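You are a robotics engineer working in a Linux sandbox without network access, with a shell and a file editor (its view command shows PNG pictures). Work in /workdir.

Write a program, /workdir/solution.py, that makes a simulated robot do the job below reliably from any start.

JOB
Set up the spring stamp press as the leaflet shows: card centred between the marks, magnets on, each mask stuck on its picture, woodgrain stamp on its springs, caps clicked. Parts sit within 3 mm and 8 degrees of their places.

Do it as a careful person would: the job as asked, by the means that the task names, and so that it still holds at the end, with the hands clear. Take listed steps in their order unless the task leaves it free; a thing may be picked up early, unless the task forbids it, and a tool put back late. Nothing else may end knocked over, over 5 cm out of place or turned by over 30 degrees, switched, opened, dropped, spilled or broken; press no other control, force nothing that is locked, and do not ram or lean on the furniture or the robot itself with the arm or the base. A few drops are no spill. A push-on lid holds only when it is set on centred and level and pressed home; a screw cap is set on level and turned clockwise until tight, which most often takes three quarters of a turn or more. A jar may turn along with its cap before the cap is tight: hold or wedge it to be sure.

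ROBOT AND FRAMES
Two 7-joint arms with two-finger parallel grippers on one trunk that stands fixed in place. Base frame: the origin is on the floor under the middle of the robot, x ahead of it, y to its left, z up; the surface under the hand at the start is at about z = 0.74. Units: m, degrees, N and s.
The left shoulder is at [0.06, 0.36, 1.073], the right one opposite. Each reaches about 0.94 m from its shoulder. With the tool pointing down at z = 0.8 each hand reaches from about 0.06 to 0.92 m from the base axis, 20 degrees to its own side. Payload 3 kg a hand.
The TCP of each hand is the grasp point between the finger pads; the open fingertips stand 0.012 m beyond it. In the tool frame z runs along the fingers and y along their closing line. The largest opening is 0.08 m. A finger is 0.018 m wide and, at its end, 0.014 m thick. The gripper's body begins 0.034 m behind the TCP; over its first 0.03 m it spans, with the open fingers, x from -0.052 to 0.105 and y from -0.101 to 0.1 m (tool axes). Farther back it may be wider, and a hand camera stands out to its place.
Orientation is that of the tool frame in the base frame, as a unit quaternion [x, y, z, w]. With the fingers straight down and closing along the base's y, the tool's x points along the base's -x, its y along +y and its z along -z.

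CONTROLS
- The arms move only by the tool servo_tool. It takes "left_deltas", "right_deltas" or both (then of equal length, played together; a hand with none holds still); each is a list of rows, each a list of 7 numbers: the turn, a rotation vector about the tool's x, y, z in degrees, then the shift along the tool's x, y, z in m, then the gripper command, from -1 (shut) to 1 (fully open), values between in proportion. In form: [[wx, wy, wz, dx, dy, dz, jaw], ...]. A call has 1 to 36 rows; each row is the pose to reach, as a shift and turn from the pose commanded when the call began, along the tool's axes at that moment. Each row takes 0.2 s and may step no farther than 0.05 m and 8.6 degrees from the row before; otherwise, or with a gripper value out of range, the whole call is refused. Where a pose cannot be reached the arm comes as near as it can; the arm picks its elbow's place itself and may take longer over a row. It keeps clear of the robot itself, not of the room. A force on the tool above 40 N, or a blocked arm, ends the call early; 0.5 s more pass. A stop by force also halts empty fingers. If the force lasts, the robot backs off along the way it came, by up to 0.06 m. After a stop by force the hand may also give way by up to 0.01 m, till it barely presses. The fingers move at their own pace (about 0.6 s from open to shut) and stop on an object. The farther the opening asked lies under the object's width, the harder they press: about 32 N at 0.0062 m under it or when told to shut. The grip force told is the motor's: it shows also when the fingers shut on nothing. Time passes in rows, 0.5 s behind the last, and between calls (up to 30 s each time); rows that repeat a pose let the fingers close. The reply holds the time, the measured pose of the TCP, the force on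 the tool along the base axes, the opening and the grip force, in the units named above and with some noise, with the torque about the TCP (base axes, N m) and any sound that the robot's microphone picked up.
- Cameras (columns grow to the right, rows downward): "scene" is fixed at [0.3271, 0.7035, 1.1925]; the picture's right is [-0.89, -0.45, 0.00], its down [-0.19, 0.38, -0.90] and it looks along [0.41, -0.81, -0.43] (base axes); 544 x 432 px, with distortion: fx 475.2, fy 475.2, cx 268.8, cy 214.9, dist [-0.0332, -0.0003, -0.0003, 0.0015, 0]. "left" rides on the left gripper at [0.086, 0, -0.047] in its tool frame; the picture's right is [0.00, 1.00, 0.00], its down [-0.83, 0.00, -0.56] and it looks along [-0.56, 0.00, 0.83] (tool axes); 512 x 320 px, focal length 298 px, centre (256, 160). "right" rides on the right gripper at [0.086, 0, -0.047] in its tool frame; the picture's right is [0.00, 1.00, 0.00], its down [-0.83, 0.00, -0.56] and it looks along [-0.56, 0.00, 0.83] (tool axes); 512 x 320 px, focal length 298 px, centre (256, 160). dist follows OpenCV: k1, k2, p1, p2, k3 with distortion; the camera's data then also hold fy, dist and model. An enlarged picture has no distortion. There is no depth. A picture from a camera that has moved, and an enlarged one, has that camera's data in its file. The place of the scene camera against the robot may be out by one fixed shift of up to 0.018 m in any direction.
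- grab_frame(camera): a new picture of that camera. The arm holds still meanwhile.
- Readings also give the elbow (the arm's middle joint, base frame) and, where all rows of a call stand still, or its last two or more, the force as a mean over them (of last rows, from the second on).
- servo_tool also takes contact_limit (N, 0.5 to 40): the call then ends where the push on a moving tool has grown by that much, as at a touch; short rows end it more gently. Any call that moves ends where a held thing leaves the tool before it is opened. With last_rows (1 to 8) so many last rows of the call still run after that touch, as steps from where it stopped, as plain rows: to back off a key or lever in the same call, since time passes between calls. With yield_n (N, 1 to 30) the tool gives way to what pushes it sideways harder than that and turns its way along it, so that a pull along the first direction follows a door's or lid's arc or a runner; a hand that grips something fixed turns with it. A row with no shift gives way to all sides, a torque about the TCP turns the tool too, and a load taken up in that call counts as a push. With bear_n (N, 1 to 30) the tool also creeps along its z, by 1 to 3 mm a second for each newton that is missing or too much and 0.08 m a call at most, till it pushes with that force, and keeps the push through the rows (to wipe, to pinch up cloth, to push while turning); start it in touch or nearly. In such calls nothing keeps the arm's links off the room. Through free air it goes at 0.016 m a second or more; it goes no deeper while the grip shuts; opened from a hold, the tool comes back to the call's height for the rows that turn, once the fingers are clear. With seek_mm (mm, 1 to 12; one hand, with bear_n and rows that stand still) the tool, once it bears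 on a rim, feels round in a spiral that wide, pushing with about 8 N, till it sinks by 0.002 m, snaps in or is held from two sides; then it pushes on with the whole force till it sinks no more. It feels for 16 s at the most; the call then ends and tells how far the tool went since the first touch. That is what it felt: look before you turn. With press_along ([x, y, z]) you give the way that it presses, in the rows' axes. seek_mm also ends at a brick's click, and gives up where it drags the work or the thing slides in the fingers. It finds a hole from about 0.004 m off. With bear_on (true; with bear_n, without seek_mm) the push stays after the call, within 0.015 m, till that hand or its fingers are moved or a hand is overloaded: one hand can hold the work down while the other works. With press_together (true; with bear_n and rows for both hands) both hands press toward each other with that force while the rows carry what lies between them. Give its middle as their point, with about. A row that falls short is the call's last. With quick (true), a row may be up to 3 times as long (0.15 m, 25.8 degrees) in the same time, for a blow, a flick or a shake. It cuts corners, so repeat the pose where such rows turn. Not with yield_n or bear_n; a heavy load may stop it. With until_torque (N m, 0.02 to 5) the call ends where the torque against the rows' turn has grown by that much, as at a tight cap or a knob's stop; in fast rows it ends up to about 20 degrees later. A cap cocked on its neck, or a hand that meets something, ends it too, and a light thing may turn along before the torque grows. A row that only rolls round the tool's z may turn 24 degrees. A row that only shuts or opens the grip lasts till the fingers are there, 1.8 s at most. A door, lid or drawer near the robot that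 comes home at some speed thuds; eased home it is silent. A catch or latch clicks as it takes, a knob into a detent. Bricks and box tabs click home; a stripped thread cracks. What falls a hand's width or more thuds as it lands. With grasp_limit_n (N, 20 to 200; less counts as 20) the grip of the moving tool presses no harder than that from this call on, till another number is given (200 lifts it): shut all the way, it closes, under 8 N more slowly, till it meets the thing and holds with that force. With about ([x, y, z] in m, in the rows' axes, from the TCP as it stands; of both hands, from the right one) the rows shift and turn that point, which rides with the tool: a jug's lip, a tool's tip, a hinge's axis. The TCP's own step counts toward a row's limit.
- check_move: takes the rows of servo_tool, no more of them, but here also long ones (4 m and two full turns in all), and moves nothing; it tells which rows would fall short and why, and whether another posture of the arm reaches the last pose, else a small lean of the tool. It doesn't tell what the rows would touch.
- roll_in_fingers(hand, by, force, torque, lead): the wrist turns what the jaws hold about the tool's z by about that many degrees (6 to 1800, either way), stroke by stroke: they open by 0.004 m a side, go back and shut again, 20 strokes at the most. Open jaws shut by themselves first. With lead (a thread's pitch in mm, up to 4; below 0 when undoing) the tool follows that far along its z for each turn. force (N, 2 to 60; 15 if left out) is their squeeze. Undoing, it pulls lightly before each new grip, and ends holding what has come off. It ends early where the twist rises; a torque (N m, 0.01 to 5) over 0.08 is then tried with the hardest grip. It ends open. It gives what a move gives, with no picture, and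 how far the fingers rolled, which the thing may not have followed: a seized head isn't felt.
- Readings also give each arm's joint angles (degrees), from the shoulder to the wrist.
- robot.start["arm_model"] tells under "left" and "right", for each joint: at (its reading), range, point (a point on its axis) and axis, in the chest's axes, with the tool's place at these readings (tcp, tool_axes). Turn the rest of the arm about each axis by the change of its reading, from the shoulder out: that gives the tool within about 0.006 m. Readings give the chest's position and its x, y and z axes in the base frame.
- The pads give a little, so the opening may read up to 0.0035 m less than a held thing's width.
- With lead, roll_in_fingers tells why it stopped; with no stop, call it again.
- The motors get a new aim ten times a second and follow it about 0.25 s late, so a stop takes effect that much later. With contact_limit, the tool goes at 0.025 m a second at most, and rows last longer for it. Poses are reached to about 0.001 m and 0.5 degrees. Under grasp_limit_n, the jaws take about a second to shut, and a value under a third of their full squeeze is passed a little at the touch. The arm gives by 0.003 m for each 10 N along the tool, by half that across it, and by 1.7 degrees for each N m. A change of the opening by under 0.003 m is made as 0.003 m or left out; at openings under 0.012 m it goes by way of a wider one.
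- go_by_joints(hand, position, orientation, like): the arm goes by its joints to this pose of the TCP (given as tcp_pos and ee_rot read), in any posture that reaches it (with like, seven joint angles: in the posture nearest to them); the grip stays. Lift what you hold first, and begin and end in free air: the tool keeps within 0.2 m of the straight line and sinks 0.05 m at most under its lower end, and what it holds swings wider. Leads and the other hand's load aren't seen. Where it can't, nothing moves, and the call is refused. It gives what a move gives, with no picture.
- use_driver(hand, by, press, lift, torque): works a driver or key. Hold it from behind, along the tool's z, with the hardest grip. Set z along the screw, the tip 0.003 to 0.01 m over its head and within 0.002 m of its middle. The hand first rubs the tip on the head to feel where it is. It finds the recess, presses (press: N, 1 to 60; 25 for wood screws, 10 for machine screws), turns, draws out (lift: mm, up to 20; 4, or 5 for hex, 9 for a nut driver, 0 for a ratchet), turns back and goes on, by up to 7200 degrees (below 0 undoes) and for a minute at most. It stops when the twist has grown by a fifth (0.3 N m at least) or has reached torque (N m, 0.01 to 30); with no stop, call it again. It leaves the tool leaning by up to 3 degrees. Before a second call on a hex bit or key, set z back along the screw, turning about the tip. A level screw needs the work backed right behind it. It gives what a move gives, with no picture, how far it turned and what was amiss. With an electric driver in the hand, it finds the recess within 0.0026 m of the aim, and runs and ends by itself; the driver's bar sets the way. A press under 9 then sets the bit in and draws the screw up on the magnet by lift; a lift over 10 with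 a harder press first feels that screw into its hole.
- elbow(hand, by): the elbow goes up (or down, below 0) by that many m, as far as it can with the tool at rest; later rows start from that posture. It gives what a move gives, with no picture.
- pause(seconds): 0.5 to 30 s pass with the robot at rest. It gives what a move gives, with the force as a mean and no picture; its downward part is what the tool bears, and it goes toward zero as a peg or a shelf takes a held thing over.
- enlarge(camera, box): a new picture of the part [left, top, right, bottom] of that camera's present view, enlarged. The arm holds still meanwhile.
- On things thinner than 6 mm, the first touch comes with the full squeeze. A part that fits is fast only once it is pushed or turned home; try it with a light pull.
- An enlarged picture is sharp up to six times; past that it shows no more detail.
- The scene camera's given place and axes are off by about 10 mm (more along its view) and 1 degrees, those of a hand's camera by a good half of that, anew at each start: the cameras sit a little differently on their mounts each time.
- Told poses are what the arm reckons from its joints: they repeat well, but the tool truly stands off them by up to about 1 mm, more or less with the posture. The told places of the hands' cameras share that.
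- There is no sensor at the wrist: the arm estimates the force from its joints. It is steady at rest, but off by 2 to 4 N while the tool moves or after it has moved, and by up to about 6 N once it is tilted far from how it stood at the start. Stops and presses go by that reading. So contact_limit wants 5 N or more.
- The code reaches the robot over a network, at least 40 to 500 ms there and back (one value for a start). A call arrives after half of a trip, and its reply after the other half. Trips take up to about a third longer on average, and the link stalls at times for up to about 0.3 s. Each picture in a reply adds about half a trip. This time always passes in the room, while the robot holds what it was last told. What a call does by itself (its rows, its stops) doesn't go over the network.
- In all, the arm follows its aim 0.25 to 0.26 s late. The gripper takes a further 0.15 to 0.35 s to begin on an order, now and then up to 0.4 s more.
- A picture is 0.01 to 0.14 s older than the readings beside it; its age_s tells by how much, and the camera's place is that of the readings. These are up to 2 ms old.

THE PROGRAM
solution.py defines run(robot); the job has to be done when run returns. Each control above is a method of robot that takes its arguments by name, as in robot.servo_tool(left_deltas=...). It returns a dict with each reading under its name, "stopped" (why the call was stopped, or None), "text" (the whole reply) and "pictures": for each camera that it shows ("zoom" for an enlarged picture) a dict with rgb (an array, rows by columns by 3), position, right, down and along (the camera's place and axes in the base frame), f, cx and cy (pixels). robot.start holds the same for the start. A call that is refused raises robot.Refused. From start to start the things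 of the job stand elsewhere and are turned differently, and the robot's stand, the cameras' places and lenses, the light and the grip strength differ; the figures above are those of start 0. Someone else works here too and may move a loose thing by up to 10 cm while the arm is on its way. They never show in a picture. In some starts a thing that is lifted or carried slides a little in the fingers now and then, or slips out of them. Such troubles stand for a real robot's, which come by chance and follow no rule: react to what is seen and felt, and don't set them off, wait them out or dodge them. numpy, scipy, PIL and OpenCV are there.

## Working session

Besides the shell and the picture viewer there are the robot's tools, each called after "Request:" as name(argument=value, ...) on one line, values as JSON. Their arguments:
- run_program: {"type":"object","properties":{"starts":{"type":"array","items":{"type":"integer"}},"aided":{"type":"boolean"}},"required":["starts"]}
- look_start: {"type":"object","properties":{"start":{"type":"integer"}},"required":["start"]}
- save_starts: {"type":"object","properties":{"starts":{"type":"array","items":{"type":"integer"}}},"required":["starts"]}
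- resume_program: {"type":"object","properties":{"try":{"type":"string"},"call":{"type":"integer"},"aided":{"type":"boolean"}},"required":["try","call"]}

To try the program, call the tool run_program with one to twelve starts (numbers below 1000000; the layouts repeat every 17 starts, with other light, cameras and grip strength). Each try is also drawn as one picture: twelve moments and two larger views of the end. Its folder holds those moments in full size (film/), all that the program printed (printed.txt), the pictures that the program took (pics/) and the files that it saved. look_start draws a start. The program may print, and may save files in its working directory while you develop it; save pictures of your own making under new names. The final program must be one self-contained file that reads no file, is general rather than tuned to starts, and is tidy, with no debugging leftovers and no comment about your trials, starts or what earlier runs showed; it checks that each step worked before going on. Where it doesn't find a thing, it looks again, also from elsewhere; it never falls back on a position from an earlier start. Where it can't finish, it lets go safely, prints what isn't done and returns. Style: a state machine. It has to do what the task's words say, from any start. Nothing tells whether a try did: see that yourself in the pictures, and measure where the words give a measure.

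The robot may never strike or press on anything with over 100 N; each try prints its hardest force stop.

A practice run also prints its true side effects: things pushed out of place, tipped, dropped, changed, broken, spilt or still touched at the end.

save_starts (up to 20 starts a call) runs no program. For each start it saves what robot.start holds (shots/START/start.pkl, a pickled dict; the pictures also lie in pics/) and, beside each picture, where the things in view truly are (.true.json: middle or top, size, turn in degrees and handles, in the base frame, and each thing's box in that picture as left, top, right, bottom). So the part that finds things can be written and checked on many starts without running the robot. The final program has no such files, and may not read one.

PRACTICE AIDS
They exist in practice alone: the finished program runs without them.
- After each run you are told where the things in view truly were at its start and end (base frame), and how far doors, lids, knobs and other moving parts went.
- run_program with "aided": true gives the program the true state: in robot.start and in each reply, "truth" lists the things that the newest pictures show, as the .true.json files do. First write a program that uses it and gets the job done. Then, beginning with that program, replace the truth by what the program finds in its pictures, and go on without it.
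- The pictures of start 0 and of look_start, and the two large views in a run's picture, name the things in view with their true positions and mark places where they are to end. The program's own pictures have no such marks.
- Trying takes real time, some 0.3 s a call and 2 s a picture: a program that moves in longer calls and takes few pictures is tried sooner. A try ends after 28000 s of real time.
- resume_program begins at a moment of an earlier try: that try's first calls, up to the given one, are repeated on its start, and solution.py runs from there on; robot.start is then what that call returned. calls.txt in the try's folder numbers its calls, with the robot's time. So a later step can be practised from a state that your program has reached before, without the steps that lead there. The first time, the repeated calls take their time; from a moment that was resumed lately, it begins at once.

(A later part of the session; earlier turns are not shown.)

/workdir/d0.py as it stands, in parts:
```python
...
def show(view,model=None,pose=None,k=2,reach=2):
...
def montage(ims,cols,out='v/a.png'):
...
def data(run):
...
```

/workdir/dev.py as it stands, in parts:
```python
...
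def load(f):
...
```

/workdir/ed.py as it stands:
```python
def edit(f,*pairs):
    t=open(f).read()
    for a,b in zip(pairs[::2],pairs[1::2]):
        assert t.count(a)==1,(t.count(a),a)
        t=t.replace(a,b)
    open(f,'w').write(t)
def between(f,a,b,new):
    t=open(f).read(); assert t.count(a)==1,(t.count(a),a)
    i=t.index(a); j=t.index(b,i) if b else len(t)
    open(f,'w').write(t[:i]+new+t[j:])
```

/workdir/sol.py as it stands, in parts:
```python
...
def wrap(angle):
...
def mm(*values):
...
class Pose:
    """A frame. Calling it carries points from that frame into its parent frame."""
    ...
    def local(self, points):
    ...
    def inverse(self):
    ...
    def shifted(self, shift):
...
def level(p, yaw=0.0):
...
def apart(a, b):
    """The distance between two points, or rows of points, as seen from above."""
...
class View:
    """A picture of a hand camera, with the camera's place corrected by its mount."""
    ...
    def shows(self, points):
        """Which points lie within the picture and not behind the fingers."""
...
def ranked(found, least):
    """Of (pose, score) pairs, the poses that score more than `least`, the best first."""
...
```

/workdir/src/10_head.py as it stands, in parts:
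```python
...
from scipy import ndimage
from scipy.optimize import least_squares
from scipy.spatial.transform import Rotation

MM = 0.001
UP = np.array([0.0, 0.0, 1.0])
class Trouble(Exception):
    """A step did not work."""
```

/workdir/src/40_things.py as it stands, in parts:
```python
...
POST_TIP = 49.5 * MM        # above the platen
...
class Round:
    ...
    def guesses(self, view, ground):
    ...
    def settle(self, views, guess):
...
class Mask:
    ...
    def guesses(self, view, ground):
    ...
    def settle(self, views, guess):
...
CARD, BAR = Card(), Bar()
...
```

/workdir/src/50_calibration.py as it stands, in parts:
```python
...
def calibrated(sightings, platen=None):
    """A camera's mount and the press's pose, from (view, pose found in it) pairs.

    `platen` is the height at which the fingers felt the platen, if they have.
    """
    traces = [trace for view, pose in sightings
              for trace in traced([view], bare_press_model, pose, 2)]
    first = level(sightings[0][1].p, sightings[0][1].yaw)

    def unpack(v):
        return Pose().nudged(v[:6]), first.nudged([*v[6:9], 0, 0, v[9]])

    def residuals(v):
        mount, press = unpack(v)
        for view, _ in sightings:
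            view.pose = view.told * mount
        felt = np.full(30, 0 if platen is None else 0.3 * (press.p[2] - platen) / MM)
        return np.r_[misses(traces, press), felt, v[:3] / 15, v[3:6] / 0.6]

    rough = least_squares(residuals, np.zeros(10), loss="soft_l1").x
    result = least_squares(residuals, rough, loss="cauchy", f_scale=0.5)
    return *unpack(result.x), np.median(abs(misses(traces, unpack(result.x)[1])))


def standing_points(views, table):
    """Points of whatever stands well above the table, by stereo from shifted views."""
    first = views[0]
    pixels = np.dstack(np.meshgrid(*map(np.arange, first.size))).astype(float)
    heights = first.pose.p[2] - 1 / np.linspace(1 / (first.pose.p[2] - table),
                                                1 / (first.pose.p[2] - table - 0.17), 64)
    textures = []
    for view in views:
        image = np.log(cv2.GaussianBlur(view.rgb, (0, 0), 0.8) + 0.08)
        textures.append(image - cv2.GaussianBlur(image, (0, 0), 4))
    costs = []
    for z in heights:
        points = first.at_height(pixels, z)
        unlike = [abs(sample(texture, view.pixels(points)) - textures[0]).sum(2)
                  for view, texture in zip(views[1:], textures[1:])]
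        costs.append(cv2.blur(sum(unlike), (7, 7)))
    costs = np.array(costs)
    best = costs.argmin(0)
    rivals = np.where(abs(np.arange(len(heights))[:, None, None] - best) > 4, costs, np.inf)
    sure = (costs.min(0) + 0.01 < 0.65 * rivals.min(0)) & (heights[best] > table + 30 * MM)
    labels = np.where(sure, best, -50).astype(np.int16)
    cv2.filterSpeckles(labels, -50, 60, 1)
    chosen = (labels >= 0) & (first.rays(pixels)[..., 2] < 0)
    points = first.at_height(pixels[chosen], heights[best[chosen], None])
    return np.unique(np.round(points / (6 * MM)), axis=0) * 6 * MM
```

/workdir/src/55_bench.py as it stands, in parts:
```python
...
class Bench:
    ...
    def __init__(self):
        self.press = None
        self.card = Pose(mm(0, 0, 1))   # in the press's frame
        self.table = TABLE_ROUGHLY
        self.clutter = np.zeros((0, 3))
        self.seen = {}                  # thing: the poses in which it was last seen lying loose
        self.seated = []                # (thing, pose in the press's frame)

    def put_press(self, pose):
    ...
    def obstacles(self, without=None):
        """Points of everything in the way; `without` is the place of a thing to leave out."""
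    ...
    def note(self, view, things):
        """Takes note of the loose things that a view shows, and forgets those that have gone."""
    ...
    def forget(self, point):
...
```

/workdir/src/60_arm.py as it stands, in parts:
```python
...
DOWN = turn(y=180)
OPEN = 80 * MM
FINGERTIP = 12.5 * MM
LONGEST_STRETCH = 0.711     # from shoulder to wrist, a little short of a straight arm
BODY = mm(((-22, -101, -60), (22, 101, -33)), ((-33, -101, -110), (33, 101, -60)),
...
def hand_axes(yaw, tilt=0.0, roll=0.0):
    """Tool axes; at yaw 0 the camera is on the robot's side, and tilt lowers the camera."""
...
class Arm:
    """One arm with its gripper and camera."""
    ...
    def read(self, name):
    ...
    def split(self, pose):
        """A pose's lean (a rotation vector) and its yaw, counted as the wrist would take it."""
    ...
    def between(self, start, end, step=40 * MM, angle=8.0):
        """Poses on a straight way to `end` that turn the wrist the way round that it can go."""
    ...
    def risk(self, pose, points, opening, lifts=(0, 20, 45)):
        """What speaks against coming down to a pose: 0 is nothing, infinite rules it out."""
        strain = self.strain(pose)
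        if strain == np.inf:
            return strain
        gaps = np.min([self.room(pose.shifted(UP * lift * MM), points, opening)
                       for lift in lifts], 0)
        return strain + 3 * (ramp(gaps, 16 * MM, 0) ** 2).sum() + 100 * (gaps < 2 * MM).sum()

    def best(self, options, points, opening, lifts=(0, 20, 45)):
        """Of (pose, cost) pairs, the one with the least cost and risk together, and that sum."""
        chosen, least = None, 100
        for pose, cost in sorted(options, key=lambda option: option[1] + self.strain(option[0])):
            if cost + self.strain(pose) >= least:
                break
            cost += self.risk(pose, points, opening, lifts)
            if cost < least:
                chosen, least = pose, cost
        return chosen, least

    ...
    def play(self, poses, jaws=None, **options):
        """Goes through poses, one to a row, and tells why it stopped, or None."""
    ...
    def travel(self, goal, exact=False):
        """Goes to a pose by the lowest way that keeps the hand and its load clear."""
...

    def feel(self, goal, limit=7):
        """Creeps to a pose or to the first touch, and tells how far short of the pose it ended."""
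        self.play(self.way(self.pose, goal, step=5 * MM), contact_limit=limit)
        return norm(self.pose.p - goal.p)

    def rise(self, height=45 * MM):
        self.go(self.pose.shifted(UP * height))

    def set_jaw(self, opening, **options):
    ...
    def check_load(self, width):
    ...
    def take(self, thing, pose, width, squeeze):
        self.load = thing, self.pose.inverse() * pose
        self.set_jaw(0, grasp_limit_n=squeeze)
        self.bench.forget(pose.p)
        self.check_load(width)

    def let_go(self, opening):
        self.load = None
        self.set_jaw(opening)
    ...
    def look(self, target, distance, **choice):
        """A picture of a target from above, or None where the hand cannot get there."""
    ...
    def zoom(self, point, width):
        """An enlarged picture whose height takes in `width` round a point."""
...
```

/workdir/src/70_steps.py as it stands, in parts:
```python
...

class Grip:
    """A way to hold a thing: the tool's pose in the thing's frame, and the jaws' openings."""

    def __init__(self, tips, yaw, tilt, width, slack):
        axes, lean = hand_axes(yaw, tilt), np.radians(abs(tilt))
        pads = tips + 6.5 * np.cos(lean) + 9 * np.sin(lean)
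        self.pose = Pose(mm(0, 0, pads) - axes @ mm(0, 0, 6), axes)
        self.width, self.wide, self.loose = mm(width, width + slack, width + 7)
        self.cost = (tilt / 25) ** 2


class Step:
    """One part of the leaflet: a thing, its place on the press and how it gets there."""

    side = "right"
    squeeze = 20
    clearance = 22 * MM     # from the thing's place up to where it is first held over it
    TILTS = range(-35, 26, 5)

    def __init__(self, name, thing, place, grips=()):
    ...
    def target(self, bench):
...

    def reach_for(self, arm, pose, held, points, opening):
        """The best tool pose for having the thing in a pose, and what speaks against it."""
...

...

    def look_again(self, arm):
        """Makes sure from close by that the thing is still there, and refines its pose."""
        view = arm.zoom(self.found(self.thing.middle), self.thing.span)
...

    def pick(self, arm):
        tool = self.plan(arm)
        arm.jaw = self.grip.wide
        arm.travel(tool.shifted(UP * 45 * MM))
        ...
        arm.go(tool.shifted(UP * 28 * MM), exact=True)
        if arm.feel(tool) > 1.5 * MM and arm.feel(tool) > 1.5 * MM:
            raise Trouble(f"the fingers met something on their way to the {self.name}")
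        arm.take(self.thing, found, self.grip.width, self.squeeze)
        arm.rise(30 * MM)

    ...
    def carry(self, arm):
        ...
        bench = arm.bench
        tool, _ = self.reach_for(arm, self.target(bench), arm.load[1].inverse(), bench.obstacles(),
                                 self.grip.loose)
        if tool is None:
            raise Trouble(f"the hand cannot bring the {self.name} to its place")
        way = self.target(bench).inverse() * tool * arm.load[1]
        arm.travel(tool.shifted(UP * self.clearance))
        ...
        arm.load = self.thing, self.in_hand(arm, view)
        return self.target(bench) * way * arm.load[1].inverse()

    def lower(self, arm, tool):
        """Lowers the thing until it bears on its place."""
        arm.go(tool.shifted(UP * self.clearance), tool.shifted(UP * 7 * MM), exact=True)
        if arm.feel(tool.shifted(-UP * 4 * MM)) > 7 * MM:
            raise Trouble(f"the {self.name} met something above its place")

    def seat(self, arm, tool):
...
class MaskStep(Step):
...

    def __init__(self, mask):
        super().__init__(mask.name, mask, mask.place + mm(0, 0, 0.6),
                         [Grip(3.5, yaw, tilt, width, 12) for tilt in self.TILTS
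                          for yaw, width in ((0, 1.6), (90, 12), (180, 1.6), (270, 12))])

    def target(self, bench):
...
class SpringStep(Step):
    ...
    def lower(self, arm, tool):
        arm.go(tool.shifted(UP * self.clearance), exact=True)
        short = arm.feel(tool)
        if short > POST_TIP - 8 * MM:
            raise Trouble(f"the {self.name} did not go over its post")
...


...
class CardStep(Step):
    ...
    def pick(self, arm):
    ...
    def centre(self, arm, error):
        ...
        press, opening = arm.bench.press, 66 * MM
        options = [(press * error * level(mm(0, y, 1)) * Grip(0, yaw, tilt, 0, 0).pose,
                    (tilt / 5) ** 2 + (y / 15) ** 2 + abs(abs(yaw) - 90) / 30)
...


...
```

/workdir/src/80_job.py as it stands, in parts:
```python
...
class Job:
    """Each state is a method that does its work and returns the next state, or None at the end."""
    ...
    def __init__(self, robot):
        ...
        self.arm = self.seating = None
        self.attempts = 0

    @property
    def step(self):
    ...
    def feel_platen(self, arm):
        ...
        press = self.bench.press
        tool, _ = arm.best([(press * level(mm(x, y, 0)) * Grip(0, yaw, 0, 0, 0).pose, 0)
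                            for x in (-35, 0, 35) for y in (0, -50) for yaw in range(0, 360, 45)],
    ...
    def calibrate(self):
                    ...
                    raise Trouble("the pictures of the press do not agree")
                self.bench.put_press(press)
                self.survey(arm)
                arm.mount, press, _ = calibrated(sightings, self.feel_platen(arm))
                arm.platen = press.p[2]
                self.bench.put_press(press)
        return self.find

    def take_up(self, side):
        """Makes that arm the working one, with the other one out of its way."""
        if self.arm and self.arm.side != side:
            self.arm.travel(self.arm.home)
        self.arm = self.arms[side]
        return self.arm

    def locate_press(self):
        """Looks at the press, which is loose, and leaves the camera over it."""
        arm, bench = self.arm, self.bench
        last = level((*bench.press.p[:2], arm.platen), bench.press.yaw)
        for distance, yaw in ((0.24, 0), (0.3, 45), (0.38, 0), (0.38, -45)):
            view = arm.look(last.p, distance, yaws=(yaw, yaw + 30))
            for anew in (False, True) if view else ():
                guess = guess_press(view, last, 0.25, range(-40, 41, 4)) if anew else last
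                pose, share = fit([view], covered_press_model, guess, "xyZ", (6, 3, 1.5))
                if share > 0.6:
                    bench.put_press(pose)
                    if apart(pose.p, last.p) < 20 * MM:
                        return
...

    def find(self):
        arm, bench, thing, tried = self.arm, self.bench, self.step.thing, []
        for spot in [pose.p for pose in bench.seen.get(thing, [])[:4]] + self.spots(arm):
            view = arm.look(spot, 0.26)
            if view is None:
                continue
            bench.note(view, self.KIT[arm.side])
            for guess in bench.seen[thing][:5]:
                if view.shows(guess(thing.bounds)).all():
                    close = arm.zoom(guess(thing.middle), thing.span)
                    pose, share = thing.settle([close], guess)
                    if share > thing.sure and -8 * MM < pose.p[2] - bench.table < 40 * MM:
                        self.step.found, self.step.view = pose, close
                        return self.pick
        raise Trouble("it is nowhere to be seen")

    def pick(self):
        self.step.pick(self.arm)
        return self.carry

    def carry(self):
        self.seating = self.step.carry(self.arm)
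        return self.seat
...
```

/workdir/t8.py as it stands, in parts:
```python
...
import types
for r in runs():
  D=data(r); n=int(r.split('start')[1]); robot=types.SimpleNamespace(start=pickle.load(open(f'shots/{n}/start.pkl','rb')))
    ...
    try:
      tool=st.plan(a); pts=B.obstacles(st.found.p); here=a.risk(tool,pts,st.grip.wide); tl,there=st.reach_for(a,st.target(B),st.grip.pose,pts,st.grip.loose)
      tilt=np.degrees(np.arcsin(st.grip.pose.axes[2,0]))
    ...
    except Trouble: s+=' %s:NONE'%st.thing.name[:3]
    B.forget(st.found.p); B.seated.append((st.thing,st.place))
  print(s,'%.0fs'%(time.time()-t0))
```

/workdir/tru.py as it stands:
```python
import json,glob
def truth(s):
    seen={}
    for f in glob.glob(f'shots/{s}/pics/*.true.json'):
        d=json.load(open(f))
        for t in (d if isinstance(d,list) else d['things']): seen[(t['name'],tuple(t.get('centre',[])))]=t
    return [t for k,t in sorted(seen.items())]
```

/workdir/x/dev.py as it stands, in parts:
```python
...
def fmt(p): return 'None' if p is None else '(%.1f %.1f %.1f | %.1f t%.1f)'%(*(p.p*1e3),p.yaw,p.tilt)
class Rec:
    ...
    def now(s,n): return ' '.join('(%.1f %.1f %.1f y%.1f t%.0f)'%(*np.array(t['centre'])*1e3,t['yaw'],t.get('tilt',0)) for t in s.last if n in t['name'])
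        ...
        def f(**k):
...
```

View /workdir/v/a.png

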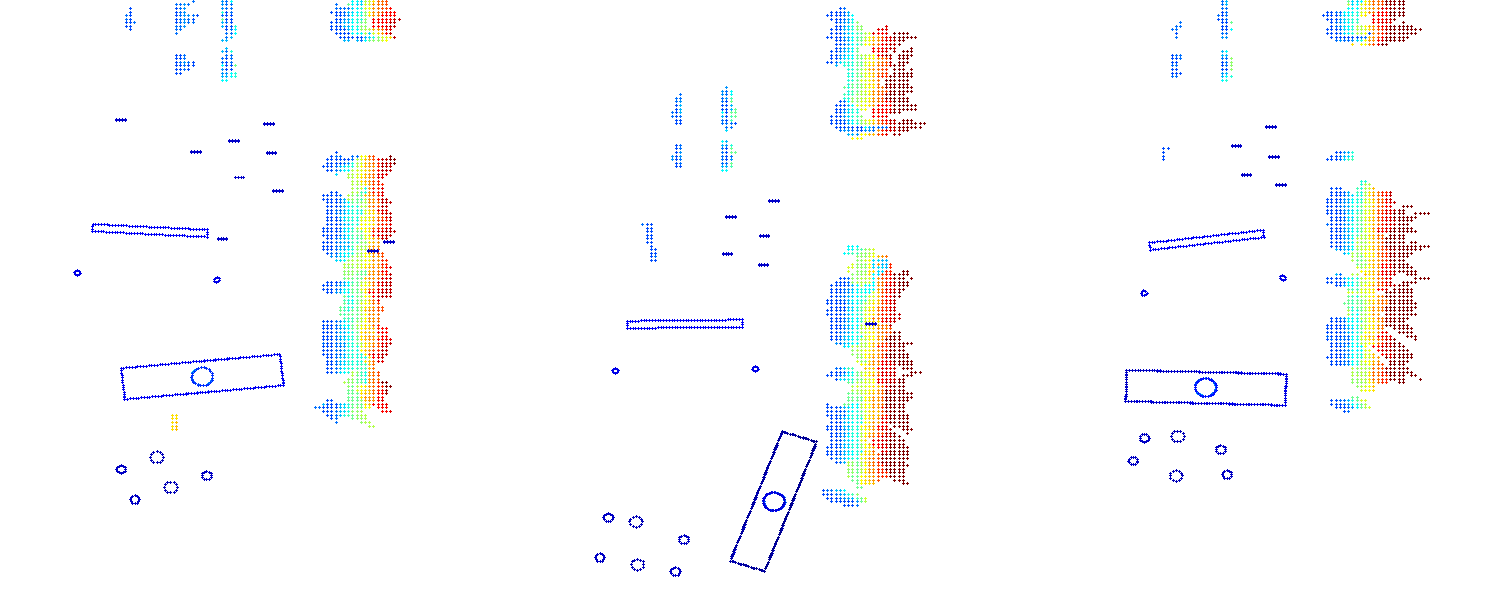

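```bash
cd /workdir; python3 - <<'P'
from ed import *
edit('src/10_head.py','from scipy.optimize import least_squares\n','from scipy.optimize import least_squares\nfrom scipy.sparse.csgraph import connected_components\nfrom scipy.spatial import cKDTree\n')
edit('src/50_calibration.py','''    return np.unique(np.round(points / (6 * MM)), axis=0) * 6 * MM
''','''    return grounded(np.unique(np.round(points / (6 * MM)), axis=0) * 6 * MM, table)


def grounded(points, table):
    """Leaves out the small clusters of points that float in the air: they are false matches."""
    tree = cKDTree(points)
    _, labels = connected_components(tree.sparse_distance_matrix(tree, 19 * MM))
    footed = np.isin(labels, labels[points[:, 2] < table + 65 * MM])
    return points[footed | (np.bincount(labels)[labels] > 60)]
''')
between('src/70_steps.py','class Grip:','class Step:','''class Grip:
    """A way to hold a thing: the tool's pose in the thing's frame, and the jaws' openings.

    `tips` is the height (mm) of the fingertips over the thing's origin, and `skews` are the
    turns of the thing that the closing jaws put right by themselves.
    """

    def __init__(self, tips, yaw, tilt, width=0, slack=0, skews=(0,)):
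        axes, lean = hand_axes(yaw, tilt), np.radians(abs(tilt))
        pads = tips + 6.5 * np.cos(lean) + 9 * np.sin(lean)
        self.pose = Pose(mm(0, 0, pads) - axes @ mm(0, 0, 6), axes)
        self.width, self.wide, self.loose = mm(width, width + slack, width + 7)
        self.cost, self.skews = (tilt / 25) ** 2, skews


''')
between('src/70_steps.py','    def reach_for(','    def look_again(','''    def goal(self, bench):
        """Where the thing is set down next."""
        return self.target(bench)

    def reach_for(self, arm, pose, held, points, opening, skews=(0,)):
        """The best tool pose for having the thing in a pose, and what speaks against it."""
        return arm.best([(pose * way * level((0, 0, 0), skew) * held, abs(skew) / 10)
                         for way in self.thing.symmetries for skew in skews], points, opening)

    def grip_between(self, arm, start, end):
        """The grip that best suits both poses of the thing, with the tool's pose at the first."""
        points, plans = arm.bench.obstacles(without=self.found.p), []
        for grip in self.grips:
            _, there = self.reach_for(arm, end, grip.pose, points, grip.loose)
            if there < RULED_OUT:
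                tool, here = self.reach_for(arm, start, grip.pose, points, grip.wide, grip.skews)
                plans.append(((grip, tool), -grip.cost - here - there))
        return next(iter(ranked(plans, -RULED_OUT)), None)

    def plan(self, arm):
        return self.grip_between(arm, self.found, self.target(arm.bench))

''')
edit('src/70_steps.py','''        tool = self.plan(arm)
        arm.jaw''','''        plan = self.plan(arm)
        if plan is None:
            raise Trouble("no grip on it is within reach and clear of its surroundings")
        self.grip, tool = plan
        arm.jaw''',
'''        arm.take(self.thing, found, self.grip.width, self.squeeze)
''','''        arm.take(self.thing, tool * self.grip.pose.inverse(), self.grip.width, self.squeeze)
''',
'''        tool, _ = self.reach_for(arm, self.target(bench), arm.load[1].inverse(), bench.obstacles(),
''','''        tool, _ = self.reach_for(arm, self.goal(bench), arm.load[1].inverse(), bench.obstacles(),
''','way = self.target(bench).inverse() * tool','way = self.goal(bench).inverse() * tool','return self.target(bench) * way *','return self.goal(bench) * way *',
'''                         [Grip(3.5, yaw, tilt, width, 12) for tilt in self.TILTS
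                          for yaw, width in ((0, 1.6), (90, 12), (180, 1.6), (270, 12))])
''','''                         [Grip(3.5, yaw + 90, tilt, 12, 12) for yaw, tilt in ways]
                         + [Grip(3.5, yaw, tilt, 1.6, 14, range(-30, 31, 10)) for yaw, tilt in ways])
        self.layover = None
''','''    def __init__(self, mask):
''','''    def __init__(self, mask):
        ways = list(itertools.product((0, 180), self.TILTS))
''','''    def lower(self, arm, tool):
        """Sets the mask down and presses it on with about 10 N."""
        super().lower(arm, tool)
        touch = arm.pose
        arm.play([touch.shifted(-UP * depth * MM) for depth in (2, 4, 5, 5, 5, 5, 5, 5, 2, 0.5)])
''','''    def goal(self, bench):
        return self.layover or self.target(bench)

    def plan(self, arm):
        """Where no one grip serves both ends, the mask is first set down in a handier pose."""
        target, self.layover = self.target(arm.bench), None
        plan = super().plan(arm)
        spots = [self.found.p, *arm.bench.vacated[self.side]]
        for skew, spot in itertools.product((0, -40, 40), spots):
            layover = level(spot, target.yaw + skew)
            if not plan and self.grip_between(arm, layover, target):
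                plan = self.grip_between(arm, self.found, layover)
                self.layover = layover
        return plan

    def lower(self, arm, tool):
        """Sets the mask down and, on its picture, presses it on with about 10 N."""
        super().lower(arm, tool)
        if not self.layover:
            arm.play([arm.pose.shifted(-UP * z * MM) for z in (2, 4, 5, 5, 5, 5, 5, 5, 2, 0.5)])
''','Grip(0, yaw, tilt, 0, 0)','Grip(0, yaw, tilt)')
edit('src/60_arm.py','chosen, least = None, 100','chosen, least = None, RULED_OUT','+ 100 * (gaps','+ RULED_OUT * (gaps','OPEN = 80 * MM\n','OPEN = 80 * MM\nRULED_OUT = 100             # the cost from which a pose is not used\n',
'''        self.bench.forget(pose.p)
        self.check_load(width)
''','''        self.bench.forget(pose.p)
        self.check_load(width)
        if isinstance(thing, Mask) and apart(pose.p, self.bench.press.p) > 0.12:
            self.bench.vacated[self.side].append(pose.p)
''')
edit('src/55_bench.py','''        self.seated = [] ''','''        self.vacated = {"left": [], "right": []}
        self.seated = [] ''')
edit('src/80_job.py','Grip(0, yaw, 0, 0, 0)','Grip(0, yaw, 0)','''                self.bench.put_press(press)
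        return self.find
''','''                self.bench.put_press(press)
        return self.draw_nearer

    def draw_nearer(self):
        """Where the far end of the press is at the end of the arms' reach, pulls it in a little."""
        arm, bench = self.arm, self.bench
        beyond = max(apart(bench.press(mm(0, 100, 0)), self.arms["right"].shoulder),
                     apart(bench.press(mm(20, 50, 0)), self.arms["left"].shoulder)) - 0.82
        pull = min(1.2 * beyond, 42 * MM - self.pulled)
        points = bench.press.local(bench.obstacles())
        ahead = points[(abs(points[:, 0]) < 88 * MM) & (points[:, 1] < -118 * MM), 1]
        pull = min(pull, -128 * MM - ahead.max(initial=-1))
        tool, _ = arm.best([(bench.press * level(mm(0, -100, 0)) * Grip(12, yaw, 10).pose, 0)
                            for yaw in range(0, 360, 30)], bench.obstacles(), 26 * MM)
        if pull > 10 * MM and tool:
            self.pulled += pull
            arm.jaw = 26 * MM
            arm.travel(tool.shifted(UP * 55 * MM))
            if arm.feel(tool) < 3 * MM:
                arm.set_jaw(0, grasp_limit_n=20)
                arm.feel(tool.shifted(bench.press.axes @ (0, -pull, 0)), 20)
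                bench.put_press(bench.press.shifted((arm.pose.p - tool.p) * (1, 1, 0)))
            arm.let_go(26 * MM)
            self.locate_press()
        return self.find
''','''        self.attempts = 0

    @property''','''        self.attempts, self.pulled = 0, 0.0

    @property''')
between('src/80_job.py','    def find(self):','    def pick(self):','''    def find(self):
        """Looks for the step's thing where it was last seen, and then all over the table."""
        arm, bench, thing = self.arm, self.bench, self.step.thing
        spots, tried = [pose.p for pose in bench.seen.get(thing, [])[:3]] + self.spots(arm), []
        while spots and len(tried) < 20:
            tried.append(spots.pop(0))
            view = arm.look(tried[-1], 0.24 + thing.span / 5)
            if view is None:
                continue
            bench.note(view, self.KIT[arm.side])
            for guess in bench.seen[thing][:5]:
                if view.shows(guess(1.3 * thing.bounds)).all():
                    close = arm.zoom(guess(thing.middle), thing.span)
                    pose, share = thing.settle([close], guess)
                    if share > thing.sure and -8 * MM < pose.p[2] - bench.table < 40 * MM:
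                        self.step.found, self.step.view = pose, close
                        return self.pick
                elif apart(tried + spots[:3], guess.p).min() > 30 * MM:
                    spots.insert(0, guess.p)
        raise Trouble("it is nowhere to be seen")

''')
P
cat > x/log.py <<'P'
def _tap(cls,name,fn):
    old=getattr(cls,name)
    def new(s,*a,**k):
        r=old(s,*a,**k); fn(s,r,*a); return r
    new.__name__=name; setattr(cls,name,new)
TN={'magnet':'knob magnet','spring':'coil','cap':'post cap','card':'card panel','stamp bar':'stamp bar'}
def tru(robot,thing,near):
    T=[t for t in robot.last if TN.get(thing.name,thing.name) in t['name']]
    if not T: return '?'
    t=min(T,key=lambda t:norm(np.array(t['centre'])-near.p)); c=near(mm(0,0,{'magnet':10,'spring':16,'cap':9,'card':-.5,'stamp bar':15.5}.get(thing.name,8)))
    return 'err(%.1f %.1f %.1f y%.1f t%.0f/%.0f)'%(*(c-t['centre'])*1e3,0 if isinstance(thing,Round) else wrap(near.yaw-t['yaw']),near.tilt,t.get('tilt',0))
def run(robot):
    robot=Rec(robot); J=Job(robot); out=open('log.txt','w')
    def say(*a): print('%4.0f'%max(x.reading['clock'] for x in J.arms.values()),*a,file=out,flush=True)
    def wrapstate(n):
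        old=getattr(Job,n)
        def new(s):
            robot.tag=n+':'+(s.steps[0].name if s.steps else ''); st=s.steps[0] if s.steps else None
            try: r=old(s)
            except Exception as e: say('!!',robot.tag,repr(e)[:200]); raise
            if n=='find': say(robot.tag,fmt(st.found),tru(robot,st.thing,st.found))
            if n=='pick': say('  pick',fmt(st.found),tru(robot,st.thing,st.found),'op',s.arm.read('opening'),'hand yaw %.0f tilt %.0f'%(wrap(s.arm.split(s.arm.pose)[1]),np.degrees(np.arcsin(s.arm.pose.axes[2,0]))*-1),'layover' if getattr(st,'layover',None) else '')
            if n=='carry' and st.grip: say('  held',fmt(st.grip.pose*s.arm.load[1]),tru(robot,st.thing,s.arm.pose*s.arm.load[1]),'op',s.arm.read('opening'))
            if n=='check': say('  check',fmt(s.error),s.error and tru(robot,st.thing,st.target(s.bench)*s.error),'press',fmt(s.bench.press),'->',r.__name__)
            if n in('calibrate','draw_nearer'): say(n,fmt(s.bench.press),robot.now('stamp press'),[round(a.platen*1e3,1) for a in s.arms.values()])
            return r
        new.__name__=n; setattr(Job,n,new)
    for n in 'calibrate draw_nearer begin find pick carry seat check centre recover finish'.split(): wrapstate(n)
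    def felt(a,r,goal,*k):
        if robot.tag.startswith('seat') or r>.0015: say('    feel short %.1f'%(r*1e3),a.reading.get('heard',''),a.read('ft_force'))
    _tap(Arm,'feel',felt)
    def played(a,r,*k):
        if r and 'changed by as much' not in r: say('    STOP',r[:200])
        elif a.reading.get('heard') and not robot.tag.endswith('cap'): say('    HEARD',a.reading['heard'])
    _tap(Arm,'play',played)
    oldview=Arm.view
    def view(a,p):
        v=oldview(a,p)
        if robot.log and robot.log[-1]['pic'] is p: robot.log[-1].update(mount=(a.mount.p,a.mount.axes),tool=(a.pose.p,a.pose.axes),fingers=v.fingers,press=J.bench.press and (J.bench.press.p,J.bench.press.axes),load=a.load and (a.load[1].p,a.load[1].axes))
        return v
    Arm.view=view
    try: J.run()
    finally: pickle.dump(dict(log=robot.log,clutter=J.bench.clutter),open('data.pkl','wb'))
P
./build x/dev.py x/log.py
sed -i 's/tool=st.plan(a);/st.grip,tool=st.plan(a) or (_ for _ in ()).throw(Trouble());/; s/B.forget(st.found.p);/s+="L" if getattr(st,"layover",None) else ""; B.forget(st.found.p);/; s/^for r in runs():/for r in [x for x in runs() if int(x.split("start")[1]) in (0,2,8,9,10,13)]:/; s/^  used={}/  used={}; B.put_press(B.press*Pose(mm(0,-42*(n in(8,13,9)),0)))/' t8.py; python3 t8.py
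```

```text
start0 [1,4,4,4,3,5,2,0,2,1] mag:15 0+0 mag:0 0+0 bee:10 0+0 bir:15F 0+0 map:15 0+0 sma:5F 0+0 lar:-15F 0+2 spr:15 0+7 spr:-10 0+7 sta:0 0+0 cap:10 0+2 cap:-5 0+2 20s
start2 [0,8,9,6,10,10,2,0,2,0] mag:10 0+1 mag:0 0+0 bee:5 0+0 bir:15F 0+0 map:10 0+0 sma:5F 0+0 lar:-15F 0+2 spr:20 0+7 spr:10 0+7 sta:0 0+0 cap:15 0+2 cap:-5 0+2 16s
start8 [0,10,11,10,4,11,2,1,2,1] mag:20 0+0 mag:0 0+0 bee:5 0+0 bir:5 0+0 map:5 0+0 sma:-5 0+1 lar:15F 0+2 spr:25 0+7 spr:10 0+7 sta:0 0+0 cap:20 0+2 cap:-5 0+2 14s
start9 [0,4,4,3,3,5,0,3,2,1] mag:0 0+0 mag:0 0+0 bee:15 0+0 bir:10F 1+0 map:15 1+1 sma:5F 0+0 lar:20F 0+1 spr:10 0+7 spr:-10 0+7 sta:10 0+0 cap:5 0+2 cap:-5 0+2 21s
start10 [1,3,4,3,1,4,2,0,2,1] mag:10 0+1 mag:0 0+0 bee:0 0+0 bir:0F 3+2 map:5 0+0 sma:5F 0+0 lar:-15F 0+2 spr:20 0+7 spr:20 2+7 sta:-5 0+0 cap:15 0+2 cap:-5 0+2 20s
start13 [0,3,4,3,3,4,0,0,2,1] mag:20 0+0 mag:0 0+0 bee:10 0+0 bir:10 1+0 map:15 0+0 sma:0 0+1 lar:-5 0+2 spr:25 0+7 spr:-10 0+7 sta:0 0+0 cap:20 0+3 cap:-5 0+2 17s
```

Request:
run_program(starts=[1], aided=true)

```text
start 1: the program ran to its end; ended at 154 s after 92 calls; force stops 1, the hardest at 40 N; side effects: none; picture: runs/012_start1/film.png
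truly, at the start (base frame, m): spring stamp press middle [0.607, -0.008, 0.773], turned -89.0 degrees; stamped card panel middle [0.517, 0.159, 0.764], turned -88.0 degrees; blue maple mask middle [0.722, 0.152, 0.756], turned -111.0 degrees; blue birch mask middle [0.727, 0.248, 0.756], turned -66.0 degrees; blue beech mask middle [0.72, 0.2, 0.756], turned -81.0 degrees; blue large acorn mask middle [0.668, 0.229, 0.756], turned -106.0 degrees; blue small acorn mask middle [0.666, 0.169, 0.756], turned -81.0 degrees; woodgrain stamp bar middle [0.669, -0.18, 0.776], turned -101.0 degrees; coil spring middle [0.702, -0.333, 0.764], turned -101.0 degrees; red knob magnet middle [0.6, -0.295, 0.758], turned 72.0 degrees; coil spring middle [0.692, -0.386, 0.764], turned -101.0 degrees; red knob magnet middle [0.584, -0.365, 0.758], turned -101.0 degrees; yellow post cap middle [0.648, -0.322, 0.757], turned -101.0 degrees; yellow post cap middle [0.638, -0.375, 0.757], turned -101.0 degrees; card rest middle [0.527, 0.159, 0.752], turned -88.0 degrees; stamp rest middle [0.669, -0.18, 0.75], turned -101.0 degrees
truly, at the end (base frame, m): spring stamp press middle [0.607, -0.008, 0.773], turned -89.0 degrees; stamped card panel middle [0.517, 0.159, 0.764], turned -88.0 degrees; blue maple mask middle [0.722, 0.152, 0.756], turned -111.0 degrees; blue birch mask middle [0.727, 0.248, 0.756], turned -66.0 degrees; blue beech mask middle [0.72, 0.2, 0.756], turned -81.0 degrees; blue large acorn mask middle [0.668, 0.229, 0.756], turned -106.0 degrees; blue small acorn mask middle [0.666, 0.169, 0.756], turned -81.0 degrees; woodgrain stamp bar middle [0.669, -0.18, 0.776], turned -101.0 degrees; coil spring middle [0.702, -0.333, 0.764], turned -101.0 degrees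; red knob magnet middle [0.6, -0.295, 0.758], turned 72.0 degrees; coil spring middle [0.692, -0.386, 0.764], turned -101.0 degrees; red knob magnet middle [0.584, -0.365, 0.758], turned -101.0 degrees; yellow post cap middle [0.648, -0.322, 0.757], turned -101.0 degrees; yellow post cap middle [0.638, -0.375, 0.757], turned -101.0 degrees; toadstool cut-out middle [0.605, 0.418, 0.771], turned -90.0 degrees; acorn cut-out middle [0.605, 0.342, 0.769], turned -90.0 degrees
card: the card is no longer where it was
card: the card is no longer where it was
card: the card is no longer where it was
Not done: card, far magnet, near magnet, beech mask, birch mask, maple mask, small acorn mask, large acorn mask, far spring, near spring, stamp bar, far cap, near cap
```

```bash
cd /workdir; cat runs/012_start1/log.txt; cat >> d0.py <<'P'
def logged(run):
    import glob as G
    D=pickle.load(open(G.glob('runs/%s*'%run)[0]+'/data.pkl','rb')); out=[]
    for e in D['log']:
        if 'mount' not in e: continue
        v=View(e['pic'],Pose(*e['mount']),Pose(*e['tool']),e['fingers']); v.tag=e['tag']; v.truth=e['truth']; v.side=e['side']
        v.press=e['press'] and Pose(*e['press']); v.load=e['load'] and Pose(*e['load']); out.append(v)
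    return out
def tagged(V,t): return [v for v in V if v.tag.startswith(t)]
P
python3 - <<'P'
from d0 import *
V=logged('012'); f=tagged(V,'find'); p=tagged(V,'pick'); c=CARD.guesses(f[1],.748)[0]
montage([show(f[1],CARD.model,c,1),show(p[0],CARD.model,c,1)],2)
P
grep -n -i "force" runs/012_start1/calls.txt | head -5 | cut -c1-250
```

```text
  45     STOP stopped in row 5 (right hand): the force on the tool passed its limit at 40 N (the readings are from after the stop); the commanded pose is now the measured one
  45     feel short 7.9  [0.6, 1.0, 0.4]
  91     feel short 7.4  [1.3, 0.1, 0.9]
  92 calibrate (606.6 -7.9 755.6 | -90.0 t0.0) (607.0 -8.0 773.0 y-89.0 t0) [np.float64(755.6), np.float64(755.8)]
  92 draw_nearer (606.6 -7.9 755.6 | -90.0 t0.0) (607.0 -8.0 773.0 y-89.0 t0) [np.float64(755.6), np.float64(755.8)]
 104 find:card (521.4 155.3 757.7 | -88.7 t0.0) err(4.4 -3.7 -6.8 y-0.7 t0/0)
 109 !! pick:card Trouble('the card is no longer where it was')
 117   check None None press (605.2 -14.6 755.6 | -89.4 t0.0) -> find
 120 find:card (521.7 154.7 757.8 | -88.9 t0.0) err(4.7 -4.3 -6.7 y-0.9 t0/0)
 124 !! pick:card Trouble('the card is no longer where it was')
 133   check None None press (605.1 -14.3 755.6 | -89.4 t0.0) -> find
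 136 find:card (521.7 154.4 758.2 | -88.8 t0.0) err(4.7 -4.6 -6.3 y-0.8 t0/0)
 141 !! pick:card Trouble('the card is no longer where it was')
 149   check None None press (605.0 -14.7 755.6 | -89.4 t0.0) -> finish
```

View /workdir/v/a.png

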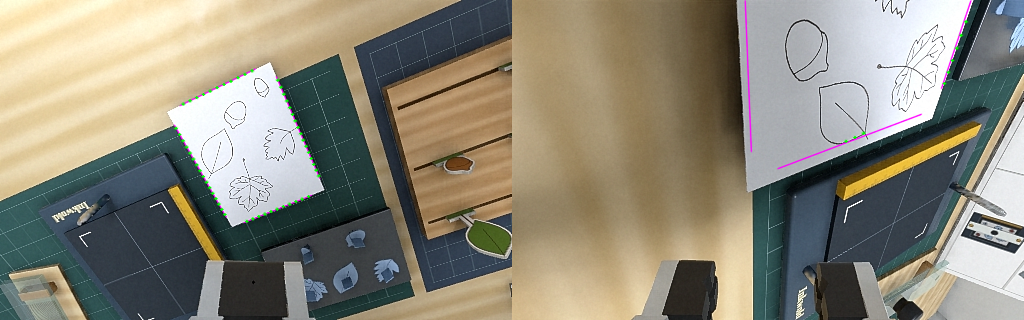

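```bash
cd /workdir; python3 - <<'P'
from ed import *
edit('src/50_calibration.py','''    traces = [trace for''','''    for view, _ in sightings:
        view.pose = view.told
    traces = [trace for''')
edit('src/60_arm.py','def feel(self, goal, limit=7):','def feel(self, goal, limit=7, step=1.5 * MM):','self.way(self.pose, goal, step=5 * MM), contact_limit','self.way(self.pose, goal, step=step), contact_limit','''    def rise(''','''    def ease(self, goal):
        """Goes to a pose on a way that should be free, and tells whether it was."""
        return any(self.feel(goal, step=3 * MM) < 1.5 * MM for _ in range(2))

    def rise(''')
t=open('src/70_steps.py').read().replace('if arm.feel(tool) > 1.5 * MM and arm.feel(tool) > 1.5 * MM:','if not arm.ease(tool):').replace('''        short = arm.feel(tool)
        if short > POST_TIP''','''        short = arm.feel(tool, step=2.5 * MM)
        if short > POST_TIP'''); open('src/70_steps.py','w').write(t)
edit('src/80_job.py','if arm.feel(tool) < 3 * MM:','if arm.ease(tool):','(0, -pull, 0)), 20)','(0, -pull, 0)), 20, 3 * MM)')
P
./build x/dev.py x/log.py
```

```text
(no output)
```

Request:
run_program(starts=[1], aided=true)

```text
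start 1: the program ran to its end; ended at 210 s after 118 calls; force stops 0; side effects: none; picture: runs/013_start1/film.png
truly, at the start (base frame, m): spring stamp press middle [0.607, -0.008, 0.773], turned -89.0 degrees; stamped card panel middle [0.517, 0.159, 0.764], turned -88.0 degrees; blue maple mask middle [0.722, 0.152, 0.756], turned -111.0 degrees; blue birch mask middle [0.727, 0.248, 0.756], turned -66.0 degrees; blue beech mask middle [0.72, 0.2, 0.756], turned -81.0 degrees; blue large acorn mask middle [0.668, 0.229, 0.756], turned -106.0 degrees; blue small acorn mask middle [0.666, 0.169, 0.756], turned -81.0 degrees; woodgrain stamp bar middle [0.669, -0.18, 0.776], turned -101.0 degrees; coil spring middle [0.702, -0.333, 0.764], turned -101.0 degrees; red knob magnet middle [0.6, -0.295, 0.758], turned 72.0 degrees; coil spring middle [0.692, -0.386, 0.764], turned -101.0 degrees; red knob magnet middle [0.584, -0.365, 0.758], turned -101.0 degrees; yellow post cap middle [0.648, -0.322, 0.757], turned -101.0 degrees; yellow post cap middle [0.638, -0.375, 0.757], turned -101.0 degrees; card rest middle [0.527, 0.159, 0.752], turned -88.0 degrees; stamp rest middle [0.669, -0.18, 0.75], turned -101.0 degrees
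truly, at the end (base frame, m): spring stamp press middle [0.607, -0.008, 0.773], turned -89.0 degrees; stamped card panel middle [0.608, -0.009, 0.756], turned -88.0 degrees; blue maple mask middle [0.722, 0.152, 0.756], turned -111.0 degrees; blue birch mask middle [0.727, 0.248, 0.756], turned -66.0 degrees; blue beech mask middle [0.72, 0.2, 0.756], turned -81.0 degrees; blue large acorn mask middle [0.668, 0.229, 0.756], turned -106.0 degrees; blue small acorn mask middle [0.666, 0.169, 0.756], turned -81.0 degrees; woodgrain stamp bar middle [0.669, -0.18, 0.776], turned -101.0 degrees; coil spring middle [0.702, -0.333, 0.764], turned -101.0 degrees; red knob magnet middle [0.6, -0.295, 0.758], turned 72.0 degrees; coil spring middle [0.692, -0.386, 0.764], turned -101.0 degrees; red knob magnet middle [0.584, -0.365, 0.758], turned -101.0 degrees; yellow post cap middle [0.648, -0.322, 0.757], turned -101.0 degrees; yellow post cap middle [0.638, -0.375, 0.757], turned -101.0 degrees; toadstool cut-out middle [0.605, 0.418, 0.771], turned -90.0 degrees; acorn cut-out middle [0.605, 0.342, 0.769], turned -90.0 degrees
Not done: card, far magnet, near magnet, beech mask, birch mask, maple mask, small acorn mask, large acorn mask, far spring, near spring, stamp bar, far cap, near cap
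```

```bash
cd /workdir; cat runs/013_start1/log.txt | cut -c1-170
```

```text
  45     feel short 8.1  [0.4, 0.3, 0.8]
  92     feel short 7.4  [1.5, 1.1, 0.9]
  94 calibrate (606.5 -7.9 755.7 | -88.9 t0.0) (607.0 -8.0 773.0 y-89.0 t0) [np.float64(755.7), np.float64(755.8)]
  94 draw_nearer (606.5 -7.9 755.7 | -88.9 t0.0) (607.0 -8.0 773.0 y-89.0 t0) [np.float64(755.7), np.float64(755.8)]
  99 find:card (516.3 159.1 765.6 | -88.4 t0.0) err(-0.7 0.1 1.1 y-0.4 t0/0)
 119   pick (516.5 159.1 765.2 | -88.4 t0.0) err(-11.5 0.1 -60.3 y-0.4 t0/29) op 0.0 hand yaw -89 tilt -0 
 135   check (6.0 9.1 0.0 | 6.9 t0.0) err(-0.1 0.5 0.2 y0.1 t0/0) press (606.7 -7.7 755.7 | -88.9 t0.0) -> centre
 142     feel short 5.6  [2.1, 0.9, 1.2]
 150   check (0.8 2.1 0.0 | 3.8 t0.0) err(-0.3 0.8 0.2 y-0.1 t0/0) press (606.6 -7.5 755.7 | -88.9 t0.0) -> centre
 157     feel short 5.6  [0.5, 1.0, 0.6]
 164   check (0.5 2.5 0.0 | 3.5 t0.0) err(0.0 0.9 0.2 y-0.4 t0/0) press (606.6 -7.7 755.7 | -88.9 t0.0) -> centre
 171     feel short 5.7  [1.2, -0.4, 2.3]
 178   check (0.2 0.9 0.0 | 2.5 t0.0) err(-0.3 1.0 0.2 y-0.4 t0/0) press (606.7 -7.9 755.7 | -89.0 t0.0) -> centre
 184     feel short 5.5  [0.4, -0.9, 1.3]
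 191   check (0.2 0.5 0.0 | 1.7 t0.0) err(0.0 1.1 0.2 y-0.2 t0/0) press (606.5 -7.7 755.7 | -88.9 t0.0) -> centre
 198     feel short 5.6  [1.0, 1.3, 1.3]
 205   check (0.7 1.2 0.0 | 1.0 t0.0) err(-0.2 0.7 0.2 y0.1 t0/0) press (606.6 -7.6 755.7 | -88.9 t0.0) -> finish
```

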